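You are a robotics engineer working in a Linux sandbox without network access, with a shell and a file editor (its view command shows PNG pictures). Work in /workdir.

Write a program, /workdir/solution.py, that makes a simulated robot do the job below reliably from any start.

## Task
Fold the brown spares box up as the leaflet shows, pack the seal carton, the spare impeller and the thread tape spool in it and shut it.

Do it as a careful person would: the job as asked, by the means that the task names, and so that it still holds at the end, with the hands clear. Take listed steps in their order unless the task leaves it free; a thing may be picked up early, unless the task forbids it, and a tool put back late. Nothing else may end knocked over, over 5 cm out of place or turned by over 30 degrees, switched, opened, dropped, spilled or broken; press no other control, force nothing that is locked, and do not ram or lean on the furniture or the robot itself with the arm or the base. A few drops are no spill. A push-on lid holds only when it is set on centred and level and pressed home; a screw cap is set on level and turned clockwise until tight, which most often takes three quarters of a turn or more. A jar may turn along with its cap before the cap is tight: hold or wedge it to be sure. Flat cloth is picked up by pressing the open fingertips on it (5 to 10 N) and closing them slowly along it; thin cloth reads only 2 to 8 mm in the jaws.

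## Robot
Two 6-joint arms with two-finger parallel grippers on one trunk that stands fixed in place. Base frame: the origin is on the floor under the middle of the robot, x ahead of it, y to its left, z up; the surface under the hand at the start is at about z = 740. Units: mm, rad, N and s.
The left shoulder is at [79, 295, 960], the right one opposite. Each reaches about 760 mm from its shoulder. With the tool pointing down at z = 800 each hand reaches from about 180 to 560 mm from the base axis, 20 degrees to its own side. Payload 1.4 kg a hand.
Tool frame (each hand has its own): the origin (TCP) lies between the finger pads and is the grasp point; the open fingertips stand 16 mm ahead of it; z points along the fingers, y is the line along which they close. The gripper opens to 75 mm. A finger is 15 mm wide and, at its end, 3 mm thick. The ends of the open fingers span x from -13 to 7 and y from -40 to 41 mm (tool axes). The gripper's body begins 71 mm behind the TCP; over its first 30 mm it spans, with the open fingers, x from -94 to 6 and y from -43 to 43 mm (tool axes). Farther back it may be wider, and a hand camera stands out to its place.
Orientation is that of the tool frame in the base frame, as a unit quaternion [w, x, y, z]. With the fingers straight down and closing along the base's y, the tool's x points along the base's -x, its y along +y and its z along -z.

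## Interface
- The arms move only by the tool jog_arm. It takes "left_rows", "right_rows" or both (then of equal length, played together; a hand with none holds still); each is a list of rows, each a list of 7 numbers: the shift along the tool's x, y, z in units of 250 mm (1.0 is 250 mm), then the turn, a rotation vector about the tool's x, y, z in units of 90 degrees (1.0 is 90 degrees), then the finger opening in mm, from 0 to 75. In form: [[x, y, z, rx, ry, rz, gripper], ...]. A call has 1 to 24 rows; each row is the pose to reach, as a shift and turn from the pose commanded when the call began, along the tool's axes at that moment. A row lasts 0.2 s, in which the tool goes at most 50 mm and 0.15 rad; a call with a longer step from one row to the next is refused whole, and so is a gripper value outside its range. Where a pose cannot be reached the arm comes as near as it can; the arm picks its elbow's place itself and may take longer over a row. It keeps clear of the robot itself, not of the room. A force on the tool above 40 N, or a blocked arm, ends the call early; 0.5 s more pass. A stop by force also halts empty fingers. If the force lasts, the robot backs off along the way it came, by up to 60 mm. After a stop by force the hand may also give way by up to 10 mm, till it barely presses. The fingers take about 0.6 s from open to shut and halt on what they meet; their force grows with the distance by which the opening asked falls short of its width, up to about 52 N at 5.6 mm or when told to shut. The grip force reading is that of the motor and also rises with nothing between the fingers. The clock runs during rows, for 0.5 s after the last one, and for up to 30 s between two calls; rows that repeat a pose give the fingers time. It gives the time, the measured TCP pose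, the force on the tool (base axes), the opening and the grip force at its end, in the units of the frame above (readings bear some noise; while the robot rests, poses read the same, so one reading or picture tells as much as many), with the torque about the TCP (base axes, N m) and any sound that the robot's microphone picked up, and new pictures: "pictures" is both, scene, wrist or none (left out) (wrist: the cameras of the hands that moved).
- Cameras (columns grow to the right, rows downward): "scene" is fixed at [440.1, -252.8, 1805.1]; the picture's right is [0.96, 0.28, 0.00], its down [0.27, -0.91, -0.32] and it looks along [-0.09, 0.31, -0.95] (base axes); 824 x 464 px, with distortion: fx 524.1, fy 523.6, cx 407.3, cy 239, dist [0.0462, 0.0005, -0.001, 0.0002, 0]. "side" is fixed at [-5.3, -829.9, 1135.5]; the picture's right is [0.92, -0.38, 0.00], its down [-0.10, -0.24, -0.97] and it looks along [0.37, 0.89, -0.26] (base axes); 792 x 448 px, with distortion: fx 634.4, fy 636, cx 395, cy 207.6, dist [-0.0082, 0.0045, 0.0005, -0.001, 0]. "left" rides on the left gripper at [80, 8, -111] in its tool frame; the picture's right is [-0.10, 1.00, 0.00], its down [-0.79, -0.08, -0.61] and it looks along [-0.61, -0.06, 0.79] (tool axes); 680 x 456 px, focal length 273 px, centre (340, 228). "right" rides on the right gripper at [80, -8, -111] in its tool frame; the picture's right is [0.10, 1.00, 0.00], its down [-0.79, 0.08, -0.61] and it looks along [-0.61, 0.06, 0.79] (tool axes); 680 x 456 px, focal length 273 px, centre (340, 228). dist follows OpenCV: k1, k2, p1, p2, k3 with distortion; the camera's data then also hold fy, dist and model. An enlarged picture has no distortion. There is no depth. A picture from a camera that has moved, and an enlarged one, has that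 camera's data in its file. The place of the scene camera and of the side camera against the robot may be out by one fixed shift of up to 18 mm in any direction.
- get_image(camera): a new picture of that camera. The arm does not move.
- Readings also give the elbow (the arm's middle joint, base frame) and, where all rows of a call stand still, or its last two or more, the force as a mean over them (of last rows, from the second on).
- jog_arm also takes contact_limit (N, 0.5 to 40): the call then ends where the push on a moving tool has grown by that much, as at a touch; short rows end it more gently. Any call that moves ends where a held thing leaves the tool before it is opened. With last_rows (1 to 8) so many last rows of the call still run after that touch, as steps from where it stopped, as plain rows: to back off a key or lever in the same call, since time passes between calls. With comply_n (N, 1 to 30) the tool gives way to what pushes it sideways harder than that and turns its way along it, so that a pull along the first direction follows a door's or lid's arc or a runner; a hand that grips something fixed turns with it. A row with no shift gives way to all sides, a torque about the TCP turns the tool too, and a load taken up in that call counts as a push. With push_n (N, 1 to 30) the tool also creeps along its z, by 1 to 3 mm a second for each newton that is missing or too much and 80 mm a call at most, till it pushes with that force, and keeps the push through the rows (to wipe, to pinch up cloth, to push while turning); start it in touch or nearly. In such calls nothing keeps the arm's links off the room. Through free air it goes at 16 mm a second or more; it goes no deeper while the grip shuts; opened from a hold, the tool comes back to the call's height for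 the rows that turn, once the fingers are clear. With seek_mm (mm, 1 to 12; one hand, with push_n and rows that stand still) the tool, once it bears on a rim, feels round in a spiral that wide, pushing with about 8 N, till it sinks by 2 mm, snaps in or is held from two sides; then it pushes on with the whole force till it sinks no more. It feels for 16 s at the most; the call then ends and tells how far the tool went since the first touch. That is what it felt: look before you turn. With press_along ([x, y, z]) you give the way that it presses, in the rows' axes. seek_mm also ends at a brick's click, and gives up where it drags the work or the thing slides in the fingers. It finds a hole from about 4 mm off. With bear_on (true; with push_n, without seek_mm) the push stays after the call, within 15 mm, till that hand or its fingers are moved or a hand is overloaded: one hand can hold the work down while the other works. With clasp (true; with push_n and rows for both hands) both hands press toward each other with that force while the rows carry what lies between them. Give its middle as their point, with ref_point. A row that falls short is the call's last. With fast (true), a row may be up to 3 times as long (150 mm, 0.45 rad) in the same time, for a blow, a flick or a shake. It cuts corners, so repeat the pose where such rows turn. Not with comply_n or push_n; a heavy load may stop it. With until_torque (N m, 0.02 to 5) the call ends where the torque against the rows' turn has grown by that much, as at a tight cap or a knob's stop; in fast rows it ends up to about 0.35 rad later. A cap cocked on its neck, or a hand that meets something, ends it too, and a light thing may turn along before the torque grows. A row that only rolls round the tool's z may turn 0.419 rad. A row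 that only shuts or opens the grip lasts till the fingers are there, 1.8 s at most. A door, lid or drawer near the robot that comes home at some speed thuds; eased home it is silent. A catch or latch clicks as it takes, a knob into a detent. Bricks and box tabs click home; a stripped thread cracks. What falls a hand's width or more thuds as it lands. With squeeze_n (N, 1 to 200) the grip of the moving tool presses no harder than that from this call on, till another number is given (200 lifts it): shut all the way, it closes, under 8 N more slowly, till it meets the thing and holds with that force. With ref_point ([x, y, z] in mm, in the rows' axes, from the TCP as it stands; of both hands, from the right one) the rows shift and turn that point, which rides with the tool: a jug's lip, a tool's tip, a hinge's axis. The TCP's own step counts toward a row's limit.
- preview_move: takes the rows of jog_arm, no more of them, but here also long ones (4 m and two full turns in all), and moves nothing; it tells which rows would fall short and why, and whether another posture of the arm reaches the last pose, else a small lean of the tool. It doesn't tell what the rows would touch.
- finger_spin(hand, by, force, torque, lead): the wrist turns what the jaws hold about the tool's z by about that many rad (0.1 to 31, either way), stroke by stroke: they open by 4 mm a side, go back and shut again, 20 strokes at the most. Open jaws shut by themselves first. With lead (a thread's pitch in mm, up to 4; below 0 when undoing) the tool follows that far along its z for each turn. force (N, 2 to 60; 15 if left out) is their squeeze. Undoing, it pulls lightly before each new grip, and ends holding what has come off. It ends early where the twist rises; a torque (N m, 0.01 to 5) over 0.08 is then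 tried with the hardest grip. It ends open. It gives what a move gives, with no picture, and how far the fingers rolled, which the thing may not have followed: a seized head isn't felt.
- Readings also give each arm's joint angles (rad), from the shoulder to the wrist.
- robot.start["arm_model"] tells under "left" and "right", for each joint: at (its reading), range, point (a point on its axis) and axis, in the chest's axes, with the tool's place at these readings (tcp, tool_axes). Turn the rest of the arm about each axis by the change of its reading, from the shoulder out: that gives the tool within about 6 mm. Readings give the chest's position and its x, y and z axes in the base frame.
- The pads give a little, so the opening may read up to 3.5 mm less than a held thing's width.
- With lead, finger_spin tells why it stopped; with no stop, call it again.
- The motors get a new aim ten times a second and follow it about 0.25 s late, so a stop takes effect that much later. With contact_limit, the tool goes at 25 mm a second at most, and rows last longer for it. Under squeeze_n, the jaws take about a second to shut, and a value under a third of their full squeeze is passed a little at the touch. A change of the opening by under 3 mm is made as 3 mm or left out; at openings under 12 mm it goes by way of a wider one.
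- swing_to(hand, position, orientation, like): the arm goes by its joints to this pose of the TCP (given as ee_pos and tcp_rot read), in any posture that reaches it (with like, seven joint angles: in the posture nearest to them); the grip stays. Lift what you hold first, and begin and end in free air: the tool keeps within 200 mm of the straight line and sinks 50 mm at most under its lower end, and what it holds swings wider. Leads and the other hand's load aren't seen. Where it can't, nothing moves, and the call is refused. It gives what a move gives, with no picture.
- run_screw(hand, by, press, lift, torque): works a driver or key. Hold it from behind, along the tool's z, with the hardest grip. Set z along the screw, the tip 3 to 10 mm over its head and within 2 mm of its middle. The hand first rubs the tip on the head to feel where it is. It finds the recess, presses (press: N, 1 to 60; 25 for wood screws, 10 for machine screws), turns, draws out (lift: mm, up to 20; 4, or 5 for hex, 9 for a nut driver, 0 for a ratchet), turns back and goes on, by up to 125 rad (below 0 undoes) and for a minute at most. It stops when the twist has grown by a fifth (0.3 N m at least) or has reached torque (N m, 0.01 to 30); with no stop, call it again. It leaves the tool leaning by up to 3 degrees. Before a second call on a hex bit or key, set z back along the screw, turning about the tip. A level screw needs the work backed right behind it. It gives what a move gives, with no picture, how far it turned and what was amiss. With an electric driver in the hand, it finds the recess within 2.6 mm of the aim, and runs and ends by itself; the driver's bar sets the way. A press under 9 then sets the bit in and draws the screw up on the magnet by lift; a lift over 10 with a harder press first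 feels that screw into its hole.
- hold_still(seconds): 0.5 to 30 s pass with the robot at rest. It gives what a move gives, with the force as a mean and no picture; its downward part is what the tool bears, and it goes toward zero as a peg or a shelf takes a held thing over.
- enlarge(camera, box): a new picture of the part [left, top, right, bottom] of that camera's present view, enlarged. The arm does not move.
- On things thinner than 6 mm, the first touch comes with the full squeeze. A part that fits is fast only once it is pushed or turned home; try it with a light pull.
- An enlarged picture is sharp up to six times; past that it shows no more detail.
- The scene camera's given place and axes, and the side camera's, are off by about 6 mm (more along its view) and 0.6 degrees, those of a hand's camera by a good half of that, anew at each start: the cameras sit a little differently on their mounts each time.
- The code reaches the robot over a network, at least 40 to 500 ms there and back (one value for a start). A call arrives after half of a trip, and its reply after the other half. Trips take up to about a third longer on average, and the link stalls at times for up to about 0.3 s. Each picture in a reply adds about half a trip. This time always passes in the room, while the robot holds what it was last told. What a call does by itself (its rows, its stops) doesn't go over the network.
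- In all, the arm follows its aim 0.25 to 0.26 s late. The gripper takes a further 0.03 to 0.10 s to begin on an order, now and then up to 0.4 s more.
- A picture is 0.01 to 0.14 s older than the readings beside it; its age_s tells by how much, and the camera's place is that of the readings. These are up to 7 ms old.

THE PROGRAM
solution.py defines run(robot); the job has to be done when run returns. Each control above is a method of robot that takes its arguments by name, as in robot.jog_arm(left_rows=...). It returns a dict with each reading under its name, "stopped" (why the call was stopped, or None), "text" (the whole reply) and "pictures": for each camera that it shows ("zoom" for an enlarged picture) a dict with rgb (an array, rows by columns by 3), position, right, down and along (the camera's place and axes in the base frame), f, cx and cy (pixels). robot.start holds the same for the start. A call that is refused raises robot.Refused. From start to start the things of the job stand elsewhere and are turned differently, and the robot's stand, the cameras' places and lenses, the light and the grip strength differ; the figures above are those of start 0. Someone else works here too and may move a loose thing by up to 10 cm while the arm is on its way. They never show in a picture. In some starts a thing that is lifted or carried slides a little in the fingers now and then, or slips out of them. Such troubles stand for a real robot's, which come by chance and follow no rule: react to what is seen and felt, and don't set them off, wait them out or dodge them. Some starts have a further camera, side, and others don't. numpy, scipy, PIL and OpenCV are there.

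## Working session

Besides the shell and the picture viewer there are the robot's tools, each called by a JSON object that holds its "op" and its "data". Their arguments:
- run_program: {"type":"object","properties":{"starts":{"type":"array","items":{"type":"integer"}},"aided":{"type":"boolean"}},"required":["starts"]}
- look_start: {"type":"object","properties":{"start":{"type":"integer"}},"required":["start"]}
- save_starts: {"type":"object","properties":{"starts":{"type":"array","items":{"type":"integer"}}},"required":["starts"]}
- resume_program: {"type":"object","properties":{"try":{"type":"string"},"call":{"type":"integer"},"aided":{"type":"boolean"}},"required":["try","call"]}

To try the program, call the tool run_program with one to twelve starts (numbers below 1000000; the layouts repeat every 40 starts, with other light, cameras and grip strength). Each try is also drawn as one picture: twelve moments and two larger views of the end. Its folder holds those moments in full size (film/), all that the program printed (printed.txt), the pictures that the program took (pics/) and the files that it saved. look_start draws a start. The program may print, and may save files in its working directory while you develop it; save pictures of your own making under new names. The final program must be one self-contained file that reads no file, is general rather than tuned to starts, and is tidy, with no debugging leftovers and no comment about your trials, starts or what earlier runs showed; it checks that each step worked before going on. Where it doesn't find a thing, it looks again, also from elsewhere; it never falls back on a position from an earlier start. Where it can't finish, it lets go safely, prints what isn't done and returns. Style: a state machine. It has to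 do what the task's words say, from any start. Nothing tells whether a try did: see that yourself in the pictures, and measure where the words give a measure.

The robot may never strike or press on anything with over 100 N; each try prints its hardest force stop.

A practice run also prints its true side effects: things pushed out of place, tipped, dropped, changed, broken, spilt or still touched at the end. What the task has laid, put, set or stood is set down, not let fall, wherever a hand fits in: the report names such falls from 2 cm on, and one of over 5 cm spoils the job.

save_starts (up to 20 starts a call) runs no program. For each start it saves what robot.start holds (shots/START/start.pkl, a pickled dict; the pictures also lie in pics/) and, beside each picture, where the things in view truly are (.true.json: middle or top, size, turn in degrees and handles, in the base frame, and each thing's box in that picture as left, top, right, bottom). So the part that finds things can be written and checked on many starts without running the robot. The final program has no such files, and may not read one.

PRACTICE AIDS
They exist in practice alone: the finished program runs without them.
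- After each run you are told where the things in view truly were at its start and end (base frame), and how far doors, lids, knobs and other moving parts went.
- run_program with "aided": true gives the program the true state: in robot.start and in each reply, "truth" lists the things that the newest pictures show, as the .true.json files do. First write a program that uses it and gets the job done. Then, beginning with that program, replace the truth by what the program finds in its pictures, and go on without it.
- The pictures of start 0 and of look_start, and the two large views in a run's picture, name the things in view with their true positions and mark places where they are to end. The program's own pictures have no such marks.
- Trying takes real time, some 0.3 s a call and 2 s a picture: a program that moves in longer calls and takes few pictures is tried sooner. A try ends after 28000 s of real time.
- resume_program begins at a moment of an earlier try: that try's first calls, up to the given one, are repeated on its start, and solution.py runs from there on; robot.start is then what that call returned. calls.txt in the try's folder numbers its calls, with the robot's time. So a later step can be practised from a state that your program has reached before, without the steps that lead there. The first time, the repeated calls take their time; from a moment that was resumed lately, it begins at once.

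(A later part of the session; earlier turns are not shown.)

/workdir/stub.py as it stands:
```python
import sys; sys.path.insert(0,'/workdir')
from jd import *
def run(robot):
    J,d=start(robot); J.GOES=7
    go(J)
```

```bash
cd /workdir && wc -l core.py sv.py job.py jd.py dev.py stub.py build.py
```

```text
   815 core.py
   265 sv.py
  1229 job.py
    52 jd.py
    79 dev.py
     5 stub.py
    31 build.py
  2476 total
```

```bash
cd /workdir && cat core.py
```

```text
import re
from contextlib import suppress
from itertools import product

import cv2
import numpy as np
from scipy.ndimage import map_coordinates
from scipy.spatial import cKDTree
from scipy.spatial.transform import Rotation

HANDS = ('left', 'right')
BENCH = 740.0
X, Y, Z = np.eye(3)
rad, deg = np.radians, np.degrees


class Trouble(Exception):
    """A step did not go as planned."""


# ---------------------------------------------------------------- geometry

def unit(v):
    return np.asarray(v, float) / np.linalg.norm(v)


def turn(axis, angle):
    """Rotation about a unit axis by an angle in radians."""
    x, y, z = axis
    c, s = np.cos(angle), np.sin(angle)
    k = 1 - c
    return np.array([[c + x * x * k, x * y * k - z * s, x * z * k + y * s],
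                     [y * x * k + z * s, c + y * y * k, y * z * k - x * s],
                     [z * x * k - y * s, z * y * k + x * s, c + z * z * k]])


def exp_rot(v):
    angle = np.linalg.norm(v)
    return turn(v / angle, angle) if angle > 1e-12 else np.eye(3)


def log_rot(R):
    return cv2.Rodrigues(R)[0].ravel() if np.trace(R) < 2.999 else np.array(
        [R[2, 1] - R[1, 2], R[0, 2] - R[2, 0], R[1, 0] - R[0, 1]]) / 2


def from_quat(q):
    return Rotation.from_quat([*q[1:], q[0]]).as_matrix()


def upright(camera_side, lean=0.0):
    """Fingers down, the hand camera toward camera_side, the hand leaning that way by lean degrees."""
    x = unit(camera_side)
    return turn(np.cross(Z, x), rad(lean)) @ np.array([x, np.cross(x, Z), -Z]).T


def fill(outline, step):
    """Points that cover a polygon and its edges."""
    P = np.array(outline, 'f4')
    grid = np.mgrid[P[:, 0].min():P[:, 0].max():step, P[:, 1].min():P[:, 1].max():step].reshape(2, -1).T
    inside = [p for p in grid if cv2.pointPolygonTest(P, (float(p[0]), float(p[1])), False) > 0]
    rim = [a + (b - a) * t for a, b in zip(P, np.roll(P, -1, 0))
           for t in np.linspace(0, 1, int(np.linalg.norm(b - a) / step) + 2)[1:]]
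    return np.array(inside + rim, float)


def shell(low, high, step=10):
    """Points on the faces of a cuboid."""
    axes = [np.linspace(a, b, int((b - a) / step) + 2) for a, b in zip(low, high)]
    grid = np.stack(np.meshgrid(*axes), -1).reshape(-1, 3)
    return grid[((grid == low) | (grid == high)).any(1)]


def outline_of(points, step=None):
    """The points that stand out when seen from above; with a step, the outermost one of each strip."""
    if step is None:
        return points[cv2.convexHull(points[:, :2].astype('f4'), returnPoints=False).ravel()]
    strips = [(points[points[:, 1 - k] // step == strip], k) for k in (0, 1) for strip in np.unique(points[:, 1 - k] // step)]
    return np.array([strip[end(strip[:, k])] for strip, k in strips for end in (np.argmin, np.argmax)])


# ---------------------------------------------------------------- the box
# Box frame: u to the right, v toward the lid, w up from the bench under the middle of the base.

def both_halves(half):
    return half + [(-u, v) for u, v in half[::-1]]


def flipped(outline, su, sv=1):
    return [(su * u, sv * v) for u, v in outline]


SIDE = [(86.5, -63), (141.2, -63), (141.2, 63), (86.5, 63)]
EAR = [(89.5, 63), (139, 63), (139, 103), (129, 122.5), (89.5, 122.5)]
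WING = [(82, 127.5), (92, 129.8), (99.2, 134.8), (110.3, 146.7), (128, 178.3), (128, 218.4), (82, 236.4)]
PANELS = {  # name: parent, a point of the crease, direction away from the crease, outline when flat
    'base': (None, None, None, both_halves([(86.5, -66.5), (86.5, 66.5)])),
    'R': ('base', (86.5, 0), (1, 0), SIDE),
    'L': ('base', (-86.5, 0), (-1, 0), flipped(SIDE, -1)),
    'RB': ('R', (115, 63), (0, 1), EAR),
    'RF': ('R', (115, -63), (0, -1), flipped(EAR, 1, -1)),
    'LB': ('L', (-115, 63), (0, 1), flipped(EAR, -1)),
    'LF': ('L', (-115, -63), (0, -1), flipped(EAR, -1, -1)),
    'F': ('base', (0, -66.5), (0, -1), both_halves([(86.5, -66.5), (86.5, -121.5)])),
    'T': ('F', (0, -121.5), (0, -1), both_halves([(84, -121.5), (82, -128.4)])),
    'I': ('T', (0, -128.4), (0, -1),
          both_halves([(82.5, -128.4), (80, -181), (66, -181), (66, -184), (29, -184), (29, -181)])),
    'B': ('base', (0, 66.5), (0, 1), both_halves([(86, 66.5), (86, 121.6)])),
    'lid': ('B', (0, 121.6), (0, 1), both_halves([(82, 121.6), (82, 244.5)])),
    'flap': ('lid', (0, 244.5), (0, 1), both_halves([(75.8, 244.5), (64.3, 290.6)])),
    'RW': ('lid', (82, 198), (1, 0), WING),
    'LW': ('lid', (-82, 198), (-1, 0), flipped(WING, -1)),
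}
NAMES = list(PANELS)
CARD = 3.0


def panel_poses(angles):
    """Rotation and shift of every panel in the box frame for crease angles in degrees."""
    poses = {'base': (np.eye(3), np.zeros(3))}
    for name in NAMES[1:]:
        parent, point, out, _ = PANELS[name]
        R = turn((out[1], -out[0], 0), rad(angles.get(name, 0)))
        point = np.array([*point, CARD / 2])
        R0, t0 = poses[parent]
        poses[name] = R0 @ R, R0 @ (point - R @ point) + t0
    return poses


def rim_samples(outline, step=5):
    """Points along an outline with their outward normals."""
    P = np.array(outline, float)
    Q = np.roll(P, -1, 0)
    sense = np.sign(np.sum(P[:, 0] * Q[:, 1] - P[:, 1] * Q[:, 0]))
    rows = []
    for a, b in zip(P, Q):
        length = np.linalg.norm(b - a)
        d = (b - a) / length
        if length > 6:
            rows += [[*(a + d * t), sense * d[1], -sense * d[0]]
                     for t in np.linspace(3, length - 3, int(length / step) + 1)]
    return rows


def panel_map():
    """Which panel covers each millimetre of the flat blank."""
    labels = np.zeros((600, 600), 'u1')
    for i, name in enumerate(NAMES):
        cv2.fillPoly(labels, [np.round((np.array(PANELS[name][3]) + 300) * 8).astype('i4')], i + 1, shift=3)
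    return labels


RIM = np.array([[i, *row] for i, name in enumerate(NAMES) for row in rim_samples(PANELS[name][3])])
FACES = {name: np.insert(fill(PANELS[name][3], 5), 2, CARD / 2, axis=1) for name in NAMES}
LABELS = panel_map()


def panel_points(angles, names=NAMES):
    return np.vstack([FACES[name] @ R.T + t for name, (R, t) in panel_poses(angles).items() if name in names])


def first_hit(poses, eye, rays):
    """Index of the first panel that each ray meets, or -1; all in the box frame."""
    depth, which = np.full(len(rays), np.inf), np.full(len(rays), -1)
    for i, (R, t) in enumerate(poses.values()):
        e, d = R.T @ (eye - t), rays @ R
        ends = np.clip((np.array([[0], [CARD]]) - e[2]) / (d[:, 2] + 1e-12), 0, 6)
        s = np.linspace(*ends, 7)
        cell = np.clip(e[:2] + s[..., None] * d[:, :2] + 300.5, 0, 599).astype(int)
        s = np.where((LABELS[cell[..., 1], cell[..., 0]] == i + 1) & (ends[0] != ends[1]), s, np.inf).min(0)
        which[s < depth], depth = i, np.minimum(s, depth)
    return which


# ---------------------------------------------------------------- the arms

TIP = 16.0                                                    # the fingertips ahead of the TCP
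STIFFNESS = np.array([80, 80, 80, 10, 10, 10.])               # N m / rad
FRICTION = np.array([4.3, 10.4, 7.9, 7.4, 7, 6.7]) * 1e-3     # rad that a moving joint trails
BACKLASH = np.array([2.5, 0.8, 0, 0, 0, 0]) * 1e-3            # rad that a link trails its motor
FLEX = np.array([1.2, 1.8, 0.8, 4, 4, 4]) * 1e-3              # rad / N m between motor and link
JOINTS = [0, 1, 3, 4, 5, 6]
LINKS = (34, 36, 30, 38)                                      # radii of the links from the wrist to the upper arm
KEPT_CLEAR = (34, 55, 54, 60)                                 # and what the robot keeps clear round them

FINGER = fill([(6, 16), (-5, 16), (-47, -27), (-67, -39), (-95, -47), (-95, -54), (6, -54)], 6)
FINGER_THICKNESS = np.interp(-FINGER[:, 1], [-16, 10, 53], [2, 7, 23])
HAND_BODY = np.vstack([
    shell([-95, -42, -85], [8, 42, -54], 14), shell([75, -22, -133], [103, 22, -103], 14),
    shell([-20, -8, -128], [75, 8, -114], 16),
    [(-43 + 30 * np.cos(a), 30 * np.sin(a), z) for a in np.arange(0, 6.2, .52) for z in range(-150, -84, 16)]])
BALL = np.array([[np.sqrt(1 - z * z) * np.cos(2.4 * i), np.sqrt(1 - z * z) * np.sin(2.4 * i), z]
                 for i, z in enumerate(np.linspace(-.96, .96, 24))])


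def other(hand):
    return HANDS[hand == 'left']


def hand_points(gap):
    """The hand's surface in the tool frame."""
    fingers = [np.c_[FINGER[:, 0], side * (gap / 2 + k * FINGER_THICKNESS), FINGER[:, 1]]
               for side in (-1, 1) for k in (0, 1)]
    return np.vstack(fingers + [HAND_BODY])


def trunk_distance(points):
    """How far points lie from the robot's trunk and its shelf."""
    x, z = points[..., 0], points[..., 2]
    return np.minimum(np.hypot(np.maximum(x - 150, 0), np.maximum(np.abs(z - 842) - 23, 0)), np.where(z < 820, x - 70, 99))


class Chain:
    """Kinematics of one arm."""

    def __init__(self, start, hand):
        model, chest = start['arm_model'][hand], np.array(start['chest position'])
        self.q0 = np.array(model['at'])[JOINTS]
        self.low, self.high = np.array(model['range'])[JOINTS].T
        self.points = np.array(model['point'])[JOINTS] + chest
        self.axes = [unit(a) for a in np.array(model['axis'])[JOINTS]]
        self.p0 = np.array(model['tcp']) + chest
        self.R0 = Rotation.from_matrix(np.array(model['tool_axes']).T).as_matrix()
        p, _, points, axes = self.links(np.array([0, 0, 0, 0, np.pi / 2, 0]))      # the arm stretched straight up
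        self.foot, self.sign = points[0], np.sign(axes[0, 2])
        self.shoulder, self.upper, self.fore = np.diff(points[:4, 2] + 1j * points[:4, 0])
        self.wrist_length = points[4, 2] - points[3, 2]
        self.hand_length = np.array([p[0] - points[5, 0], 0, p[2] + TIP - points[4, 2]])

    def links(self, q):
        """The TCP's place and orientation, and the joints' places and axes."""
        R, t, points, axes = np.eye(3), np.zeros(3), [], []
        for point, axis, angle in zip(self.points, self.axes, q - self.q0):
            points.append(R @ point + t)
            axes.append(R @ axis)
            R = R @ turn(axis, angle)
            t = points[-1] - R @ point
        return R @ self.p0 + t, R @ self.R0, np.array(points), np.array(axes)

    def tip(self, q):
        p, R = self.links(q)[:2]
        return p + TIP * R[:, 2], R

    def inverse(self, tip, R, offsets=0):
        """Joint angles that put the fingertips there, and how far they stay from their limits; takes stacks, too."""
        x, z = R[..., 0], R[..., 2]
        wrist = tip - R @ self.hand_length - self.foot
        heading = np.arctan2(wrist[..., 1], wrist[..., 0])
        ahead = np.stack([np.cos(heading), np.sin(heading), 0 * heading], -1)
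        normal = np.cross(Z, ahead)
        pitch = np.arctan2((z * ahead).sum(-1), z[..., 2]) % (2 * np.pi)
        fifth = np.cross(normal, z)
        roll = np.arctan2((x * np.cross(z, fifth)).sum(-1), (x * fifth).sum(-1))
        end = wrist[..., 2] + 1j * (wrist * ahead).sum(-1) - self.shoulder - self.wrist_length * np.exp(1j * pitch)
        upper, fore = abs(self.upper), abs(self.fore)
        cosine = (abs(end) ** 2 - upper ** 2 - fore ** 2) / (2 * upper * fore)
        elbow = np.arccos(np.clip(cosine, -1, 1)) - np.angle(self.fore / self.upper)
        lift = np.angle(end / (self.upper + self.fore * np.exp(1j * elbow)))
        side = np.arcsin(np.clip((z * normal).sum(-1), -1, 1))
        q = np.stack([self.sign * heading, lift, elbow, pitch - lift - elbow,
                      np.pi / 2 - self.sign * side, self.sign * roll], -1)
        room = np.minimum(q - offsets - self.low, self.high - q + offsets) * [1.5, 1.5, 1.5, 1.5, 1.5, 2.5]
        return q, np.minimum(room.min(-1), 2 * (0.995 - abs(cosine)))

    def solve(self, tip, R, margin=0.0):
        q, room = self.inverse(tip, R)
        return q if room > margin else None

    def torques(self, q, force, at):
        """Joint torques of gravity, and those that make the point `at` push with `force`."""
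        p, R, points, axes = self.links(q)
        centres = np.vstack([(points[1:5] + points[2:6]) / 2, p + R @ [-30, 0, -100]])
        weights = 9.81 * np.array([1.4, 1.0, .45, .4, .9])
        gravity = [0] + [-np.cross(axes[j], weights[j - 1:] @ (centres[j - 1:] - points[j]))[2] for j in range(1, 6)]
        return np.array(gravity) / 1000, np.cross(axes, at - points) @ force / 1000

    def surface(self, q, gap, radii=LINKS[:3]):
        """Points on the hand and on the links behind it."""
        p, R, points, _ = self.links(q)
        out = [hand_points(gap) @ R.T + p]
        for a, b, radius in zip(points[::-1], points[-2::-1], radii):
            out += [a + (b - a) * t + radius * BALL for t in np.linspace(0, 1, int(np.linalg.norm(b - a) / 30) + 2)]
        return np.vstack(out)


class Arm:
    """What one arm was last told and what it reads."""

    def __init__(self, start, hand):
        self.hand, self.chain = hand, Chain(start, hand)
        self.sense = np.zeros(6)        # the way in which each joint last moved
        self.trim = np.zeros(6)         # what it was found to stay short of its command, beyond its friction
        self.load = None                # points on the part that it carries, in the tool frame
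        self.read(start)
        self.rest()

    def read(self, reply):
        self.q = np.array(reply[self.hand + '_joint angles'])[JOINTS]
        self.pose = np.array(reply[self.hand + '_ee_pos']), from_quat(reply[self.hand + '_tcp_rot'])
        self.gap = reply[self.hand + '_finger_gap']
        self.squeeze = reply[self.hand + '_gripper_force']
        self.felt = np.array(reply[self.hand + '_wrist_force'])
        self.moment = np.array(reply[self.hand + '_moment'])

    def rest(self):
        """The command is about the pose that was read, as at the start and after a stop."""
        self.command, self.exact, self.grip = self.pose, False, self.gap if self.load is None else 0
        self.aim, self.force = None, np.zeros(3)

    def bend(self, q, force, at):
        """What the links turn beyond their motors, and what the motors give way to the force."""
        gravity, load = self.chain.torques(q, force, at)
        return FLEX * (gravity - [0, 8, -5, -1, 0, 0] - load) - BACKLASH * self.sense, load / STIFFNESS


# ---------------------------------------------------------------- pictures

class View:
    """One picture with its camera's data."""

    def __init__(self, picture, camera):
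        self.camera, self.rgb = camera, picture['rgb']
        axes = np.array([picture['right'], picture['down'], picture['along']], float)
        self.axes, self.place = Rotation.from_matrix(axes).as_matrix(), np.array(picture['position'], float)
        self.focal = np.array([picture['f'], picture.get('fy', picture['f'])])
        self.centre = np.array([picture['cx'], picture['cy']]) - 0.5
        self.lens = picture.get('dist')
        smooth = cv2.GaussianBlur(self.rgb.astype('f4'), (0, 0), 0.8)
        self.brown = smooth[..., 0] - smooth[..., 2]
< truncated lines 330-540 >
... @ loose * J).sum(1), 90)))
            reach = int(min(reach, widest))
            shift, sharp = view.seek(pixels, normals, reach)
            found = sharp > max(5, .3 * np.percentile(sharp, 70))
            noise, seen, guess = max(reach / 5, .6), shift + J @ (x - self.x), x - self.x
            for width in (4, 2, 1, 1, 1):
                weights = found / (1 + ((seen - J @ guess) / (noise * width)) ** 2) ** 2 / (6 * noise ** 2)
                guess = self.posterior(J, weights, loose) @ J.T @ (weights * seen)
            x = self.x + guess
        good = found & (np.abs(seen - J @ guess) < 2)
        view.fit = panel, pixels, good
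        if good.sum() < 25 or good.mean() < .68:
            return 0
        P = self.posterior(J, weights, self.P + np.diag((self.SLACK / 12) ** 2))
        self.x, self.P = self.x + P @ J.T @ (weights * seen), (P + P.T) / 2
        return good.mean()

    def find_box(self, view, reach=(112, 112, rad(38)), steps=(14, 3)):
        """Searches a picture for the box within reach of where it was, then fits its outline."""
        (Rb, tb), (place, axes), poses = self.box(), self.camera(view), panel_poses(self.angles())
        eye, ground = Rb.T @ (place - tb), np.insert(np.moveaxis(np.mgrid[-220:221:11., -260:361:11.], 0, -1), 2, 0, -1)
        covered = (first_hit(poses, eye, ground.reshape(-1, 3) - eye) >= 0).reshape(ground.shape[:2])
        outside = ground[(cv2.dilate(covered.astype('u1'), np.ones((3, 3))) > 0) & ~covered]
        inside = panel_points(self.angles())
        best = view.match(view.card, inside[::len(inside) // 170], outside, self.x[self.BOX], reach, steps, place, axes)
        before = self.x.copy(), self.P.copy()
        self.renew(self.BOX, best, [8, 8, rad(2.5)])
        found = self.see_box(view)
        if not found:
            self.x, self.P = before
        return found

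    def explain(self, views, guesses=({},), enough=.94):
        """Takes that guess of crease angles with which the box best suits some pictures; searches for the box if need be."""
        before, best = (self.x, self.P + np.diag(self.CREEP ** 2)), (0, self.x, self.P)
        for search, guess in product((False, True), guesses):
            if best[0] > (.86 if search else enough):
                break
            self.x, self.P = before[0].copy(), before[1].copy()
            self.expect(**guess)
            found = np.mean([self.find_box(view) if search and view is views[0] else self.see_box(view) for view in views])
            if found > best[0] + .02:
                best = found, self.x, self.P
        _, self.x, self.P = best
        return best[0]


# ---------------------------------------------------------------- moving and looking

class Rig:
    """Both arms, moved in true coordinates, and the cameras."""

    REST = {'left': (np.array([250, 450, 960.]), upright(-X)), 'right': (np.array([250, -480, 960.]), upright(-X))}
    PART_SQUEEZE = 20
    MOST_GIVE = .13     # rad by which a joint may be held back before the arm counts as blocked

    def __init__(self, robot):
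        self.robot, self.belief = robot, Belief()
        self.arms = {hand: Arm(robot.start, hand) for hand in HANDS}
        self.reply = robot.start
        self.obstacles, self.clicks, self.last_moved = {}, 0, HANDS[0]

    def take(self, reply):
        self.reply = reply
        self.clicks += reply['text'].partition('heard:')[2].count('click')
        for arm in self.arms.values():
            arm.read(reply)

    def joints(self, hand):
        """The true joint angles."""
        arm = self.arms[hand]
        return arm.q + self.belief.offsets(hand) + arm.bend(arm.q, arm.force, arm.pose[0])[0]

    def tip(self, hand):
        return self.arms[hand].chain.tip(self.joints(hand))

    def aim(self, hand):
        """The true joint angles that the arm was last sent to."""
        arm = self.arms[hand]
        return self.joints(hand) if arm.aim is None else arm.aim + self.belief.offsets(hand)

    def view(self, picture, camera):
        view = View(picture, camera)
        if camera in HANDS:
            arm = self.arms[camera]
            view.chain, view.q = arm.chain, self.joints(camera) - self.belief.offsets(camera)
            view.mount, view.mount_axes = arm.pose[1].T @ (view.place - arm.pose[0]), view.axes @ arm.pose[1]
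            eye = view.mount + self.belief.x[Belief.MOUNT[camera]][:3], view.mount_axes
            finger = np.array([(6, 0, 16), (6, 3, 16), (-5, 0, 16), (-47, 0, -27), (-95, 0, -47), (8, 11, -15),
                               (9, 26, -53), (9, 0, -58), (-95, 26, -54), (9, 24, -66)]) + arm.gap / 2 * Y
            for points in (finger, finger * [1, -1, 1], shell([-95, -45, -100], [10, 45, -54], 200)):
                view.hide_hull(points, *eye)
            if arm.load is not None:
                view.hide_hull(arm.load, *eye)
        for hand, arm in self.arms.items():
            if hand != camera:
                view.hide(arm.chain.surface(self.joints(hand), arm.gap, LINKS), *self.belief.camera(view), 14)
        return view

    def glance(self, hand):
        """A picture from a hand's camera."""
        view = self.view(self.robot.get_image(camera=hand)['pictures'][hand], hand)
        if self.arms[hand].gap > 74:
            self.belief.see_fingers(view)
        self.belief.renew(Belief.PLAY[hand], 0, [.002, .003, .003, .004, .004, .004])
        return view

    def overview(self):
        return self.view(self.robot.get_image(camera='scene')['pictures']['scene'], 'scene')

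    def row(self, hand, q, grip, force, at):
        """The command that brings the links to q while the point `at` pushes with `force`."""
        arm = self.arms[hand]
        aim = q - self.belief.offsets(hand)
        if arm.aim is not None:
            arm.sense = np.clip(arm.sense + (aim - arm.aim) / .003, -1, 1)
        arm.aim, arm.force, arm.grip = aim, force, grip
        beyond, give = arm.bend(q, force * min(1, self.MOST_GIVE / (np.abs(arm.bend(q, force, at)[1]).max() + 1e-9)), at)
        return (*arm.chain.links(aim - beyond + give + FRICTION * arm.sense + arm.trim)[:2], grip)

    def line(self, hand, tip=None, R=None, grip=None, force=None, step=20, rows=1, point=(0, 0, 0)):
        """Rows along a straight line; what is left out stays. `point` is the one that pushes, from the tips in the tool's axes."""
        arm, q = self.arms[hand], self.aim(hand)
        (tip0, R0), grip0, force0 = arm.chain.tip(q), arm.grip, arm.force
        shift = np.zeros(3) if tip is None else tip - tip0
        spin = np.zeros(3) if R is None else log_rot(R @ R0.T)
        more = np.zeros(3) if force is None else force - force0
        wider = 0 if grip is None else grip - grip0
        count = int(np.ceil(max(rows, np.linalg.norm(shift) / step, np.linalg.norm(spin) / .09, np.linalg.norm(more) / 4)))
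        out = []
        for s in np.arange(1, count + 1) / count:
            t, Rs = tip0 + s * shift, exp_rot(s * spin) @ R0
            q = arm.chain.solve(t, Rs)
            if q is None:
                raise Trouble(f'the {hand} hand cannot reach {t.round()}')
            out.append(self.row(hand, q, grip0 + s * wider, force0 + s * more, t + Rs @ point))
        return out

    def play(self, hand, rows, **options):
        """Sends rows to an arm, in steps and calls that are not too long."""
        arm, steps, self.last_moved = self.arms[hand], [], hand
        for (p0, R0, *_), (p, R, grip) in zip([arm.command] + rows, rows):
            spin = log_rot(R @ R0.T)
            count = int(max(np.linalg.norm(p - p0) / 45, np.linalg.norm(spin) / .135)) + 1
            steps += [(p0 + s * (p - p0), exp_rot(s * spin) @ R0, grip) for s in np.arange(1, count + 1) / count]
        while steps:
            (p0, R0), part = arm.command, steps[:24]
            self.take(self.robot.jog_arm(**options, **{hand + '_rows': [
                [*map(float, R0.T @ (p - p0) / 250), *map(float, log_rot(R0.T @ R) / rad(90)), float(np.clip(grip, 0, 75))]
                for p, R, grip in part]}))
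            arm.command, steps = part[-1][:2], steps[24:]
            stop = self.reply['stopped'] or ('out of reach' if 'out of reach' in self.reply['text'] else '')
            if not stop:
                continue
            second = self.arms[other(hand)]     # a stop sets the commands of both arms to their poses
            wanted, arm.command, second.command = second.command, arm.pose, second.pose
            arm.exact = second.exact = False
            if 'left the tool' not in stop:     # which is also said of card that shifts between the fingers
                arm.rest()
                second.rest()
                raise Trouble(f'a move was stopped: {stop}')
            if second.force.any():
                self.play(second.hand, [(*wanted, second.grip)] * 2)
            row = re.search(r'row (\d+)', stop)
            steps = part[min(int(row.group(1)) if row else 24, len(part) - 1):] + steps

    def move(self, hand, *legs, **options):
        """Plays straight legs, each a dict of line()'s arguments."""
        self.play(hand, [row for leg in legs for row in self.line(hand, **leg)], **options)

    def make_exact(self, hand):
        """Rows count from the last command, which a stop leaves in doubt; a swing on the spot sets it anew."""
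        arm = self.arms[hand]
        place, R = arm.command
        with suppress(self.robot.Refused):
            self.take(self.robot.swing_to(hand=hand, position=place.tolist(), like=self.reply[hand + '_joint angles'],
                                          orientation=np.roll(Rotation.from_matrix(R).as_quat(), 1).tolist()))
            arm.exact = not self.reply['stopped']

    def settle(self, hand, tolerance=1.0):
        """Makes up for the joints' friction until a hand in free air is where it was sent."""
        arm, q = self.arms[hand], self.aim(hand)
        tip, _ = arm.chain.tip(q)
        _, _, points, axes = arm.chain.links(q)
        levers = np.linalg.norm(np.cross(axes, tip - points), axis=1)
        for _ in range(6):
            if np.linalg.norm(self.tip(hand)[0] - tip) < tolerance:
                break
            error = q - self.joints(hand)
            error[np.abs(error) * levers < .35 * tolerance] = 0
            sense = np.where(error, np.sign(error), arm.sense)
            arm.trim = np.clip(arm.trim + error - .15 * FRICTION * (sense - arm.sense), -.025, .025)
            arm.sense = sense
            self.play(hand, [self.row(hand, q, arm.grip, arm.force, tip)] * 2)

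    def surroundings(self, hand):
        """Trees of all that a hand has to keep clear of: the things, and the other arm."""
        arm, (R, t) = self.arms[other(hand)], self.belief.box()
        return (cKDTree(np.vstack([panel_points(self.belief.angles()) @ R.T + t, *self.obstacles.values()])),
                cKDTree(arm.chain.surface(self.aim(other(hand)), arm.gap, KEPT_CLEAR)))

    def clearance(self, hand, q, gap, trees, bench=True):
        arm = self.arms[hand]
        points, wider = (arm.chain.surface(q, gap, radii) for radii in (LINKS[:3], KEPT_CLEAR))
        if arm.load is not None:
            p, R = arm.chain.links(q)[:2]
            points = np.vstack([points, arm.load @ R.T + p])
        room = [tree.query(p, distance_upper_bound=40)[0].min() for tree, p in zip(trees, (points, wider))]
        return min(*room, trunk_distance(points).min(), points[:, 2].min() - BENCH if bench else 40, 40)

    def travel(self, hand, tip, R, grip):
        """Takes a hand through free air to a pose."""
        arm = self.arms[hand]
        if not arm.exact:
            self.make_exact(hand)
        start, goal = self.aim(hand), arm.chain.solve(tip, R)
        if goal is None:
            raise Trouble(f'the {hand} hand cannot reach {tip.round()}')
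        trees, gap, arm.trim = self.surroundings(hand), max(grip, arm.gap), np.zeros(6)
        ends = [(arm.chain.tip(q)[0], self.clearance(hand, q, gap, trees)) for q in (start, goal)]

        def steps(a, b, size):
            return np.linspace(a, b, int(np.abs(b - a).max() / size) + 2)[1:]

        def free(a, b, margin):
            for q in steps(a, b, .05):
                here = arm.chain.tip(q)[0]
                wanted = min([margin] + [room - 2 + margin / 150 * np.linalg.norm(here - end) for end, room in ends])
                if self.clearance(hand, q, gap, trees) < wanted:
                    return False
            return True

        def raised(q, by):
            t, Rq = arm.chain.tip(q)
            for way in (Z, unit(Z - Rq[:, 2]), -Rq[:, 2]):
                up = arm.chain.solve(t + by * way, Rq)
                if up is not None:
                    return up
            return q - by / 400 * np.array([0, 1, 0, 0, 0, 0])

        routes = [[]] + [[raised(start, a), raised(goal, b)] for a, b in ((40, 40), (90, 40), (40, 90), (100, 100), (170, 170))]
        random = np.random.default_rng(0)
        routes += [[r[0], raised((r[0] + r[1]) / 2, 60) + random.normal(0, .25, 6), r[1]] for r in routes[1:] * 8]
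        for margin, via in [(25, via) for via in routes[:14]] + [(margin, via) for margin in (16, 9) for via in routes]:
            route = [start] + [np.clip(q, arm.chain.low + .03, arm.chain.high - .03) for q in via] + [goal]
            if all(free(a, b, margin) for a, b in zip(route, route[1:])):
                path = [q for a, b in zip(route, route[1:]) for q in steps(a, b, .055)]
                return self.play(hand, [self.row(hand, q, grip, np.zeros(3), tip) for q in path + [goal]],
                                 squeeze_n=200 if arm.load is None else self.PART_SQUEEZE)
        raise Trouble(f'the {hand} hand finds no free way to {tip.round()}')

    def park(self, hand):
        tip, R = self.REST[hand]
        if np.linalg.norm(self.tip(hand)[0] - tip) > 40:
            self.travel(hand, tip, R, 75)

    def dwell(self, seconds):
        self.take(self.robot.hold_still(seconds=seconds))

    def back_off(self, hand):
        """Sets down what a hand carries, lets go and draws the fingers out."""
        arm = self.arms[hand]
        if arm.load is not None and arm.gap > 15:
            with suppress(Trouble):
                self.move(hand, dict(tip=self.tip(hand)[0] * [1, 1, 0] + (BENCH + 5) * Z, step=5), contact_limit=8)
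        arm.load, arm.aim = None, None
        tip, R = self.tip(hand)
        if tip[2] > BENCH + 200:
            return
        with suppress(Trouble):
            self.move(hand, dict(force=0 * Z, rows=2), dict(grip=min(arm.gap + (26 if arm.gap < 36 else 10), 75), rows=4), squeeze_n=200)
        away = unit((tip - self.tip(other(hand))[0]) * [1, 1, 0])
        for aside, way in product((0, .4, 1), (-R[:, 2], unit(Z - R[:, 2]), Z)):
            if arm.chain.solve(tip + 60 * (way + aside * away), R) is not None:
                with suppress(Trouble):
                    return self.move(hand, dict(tip=tip + 60 * (way + aside * away), step=8))
```

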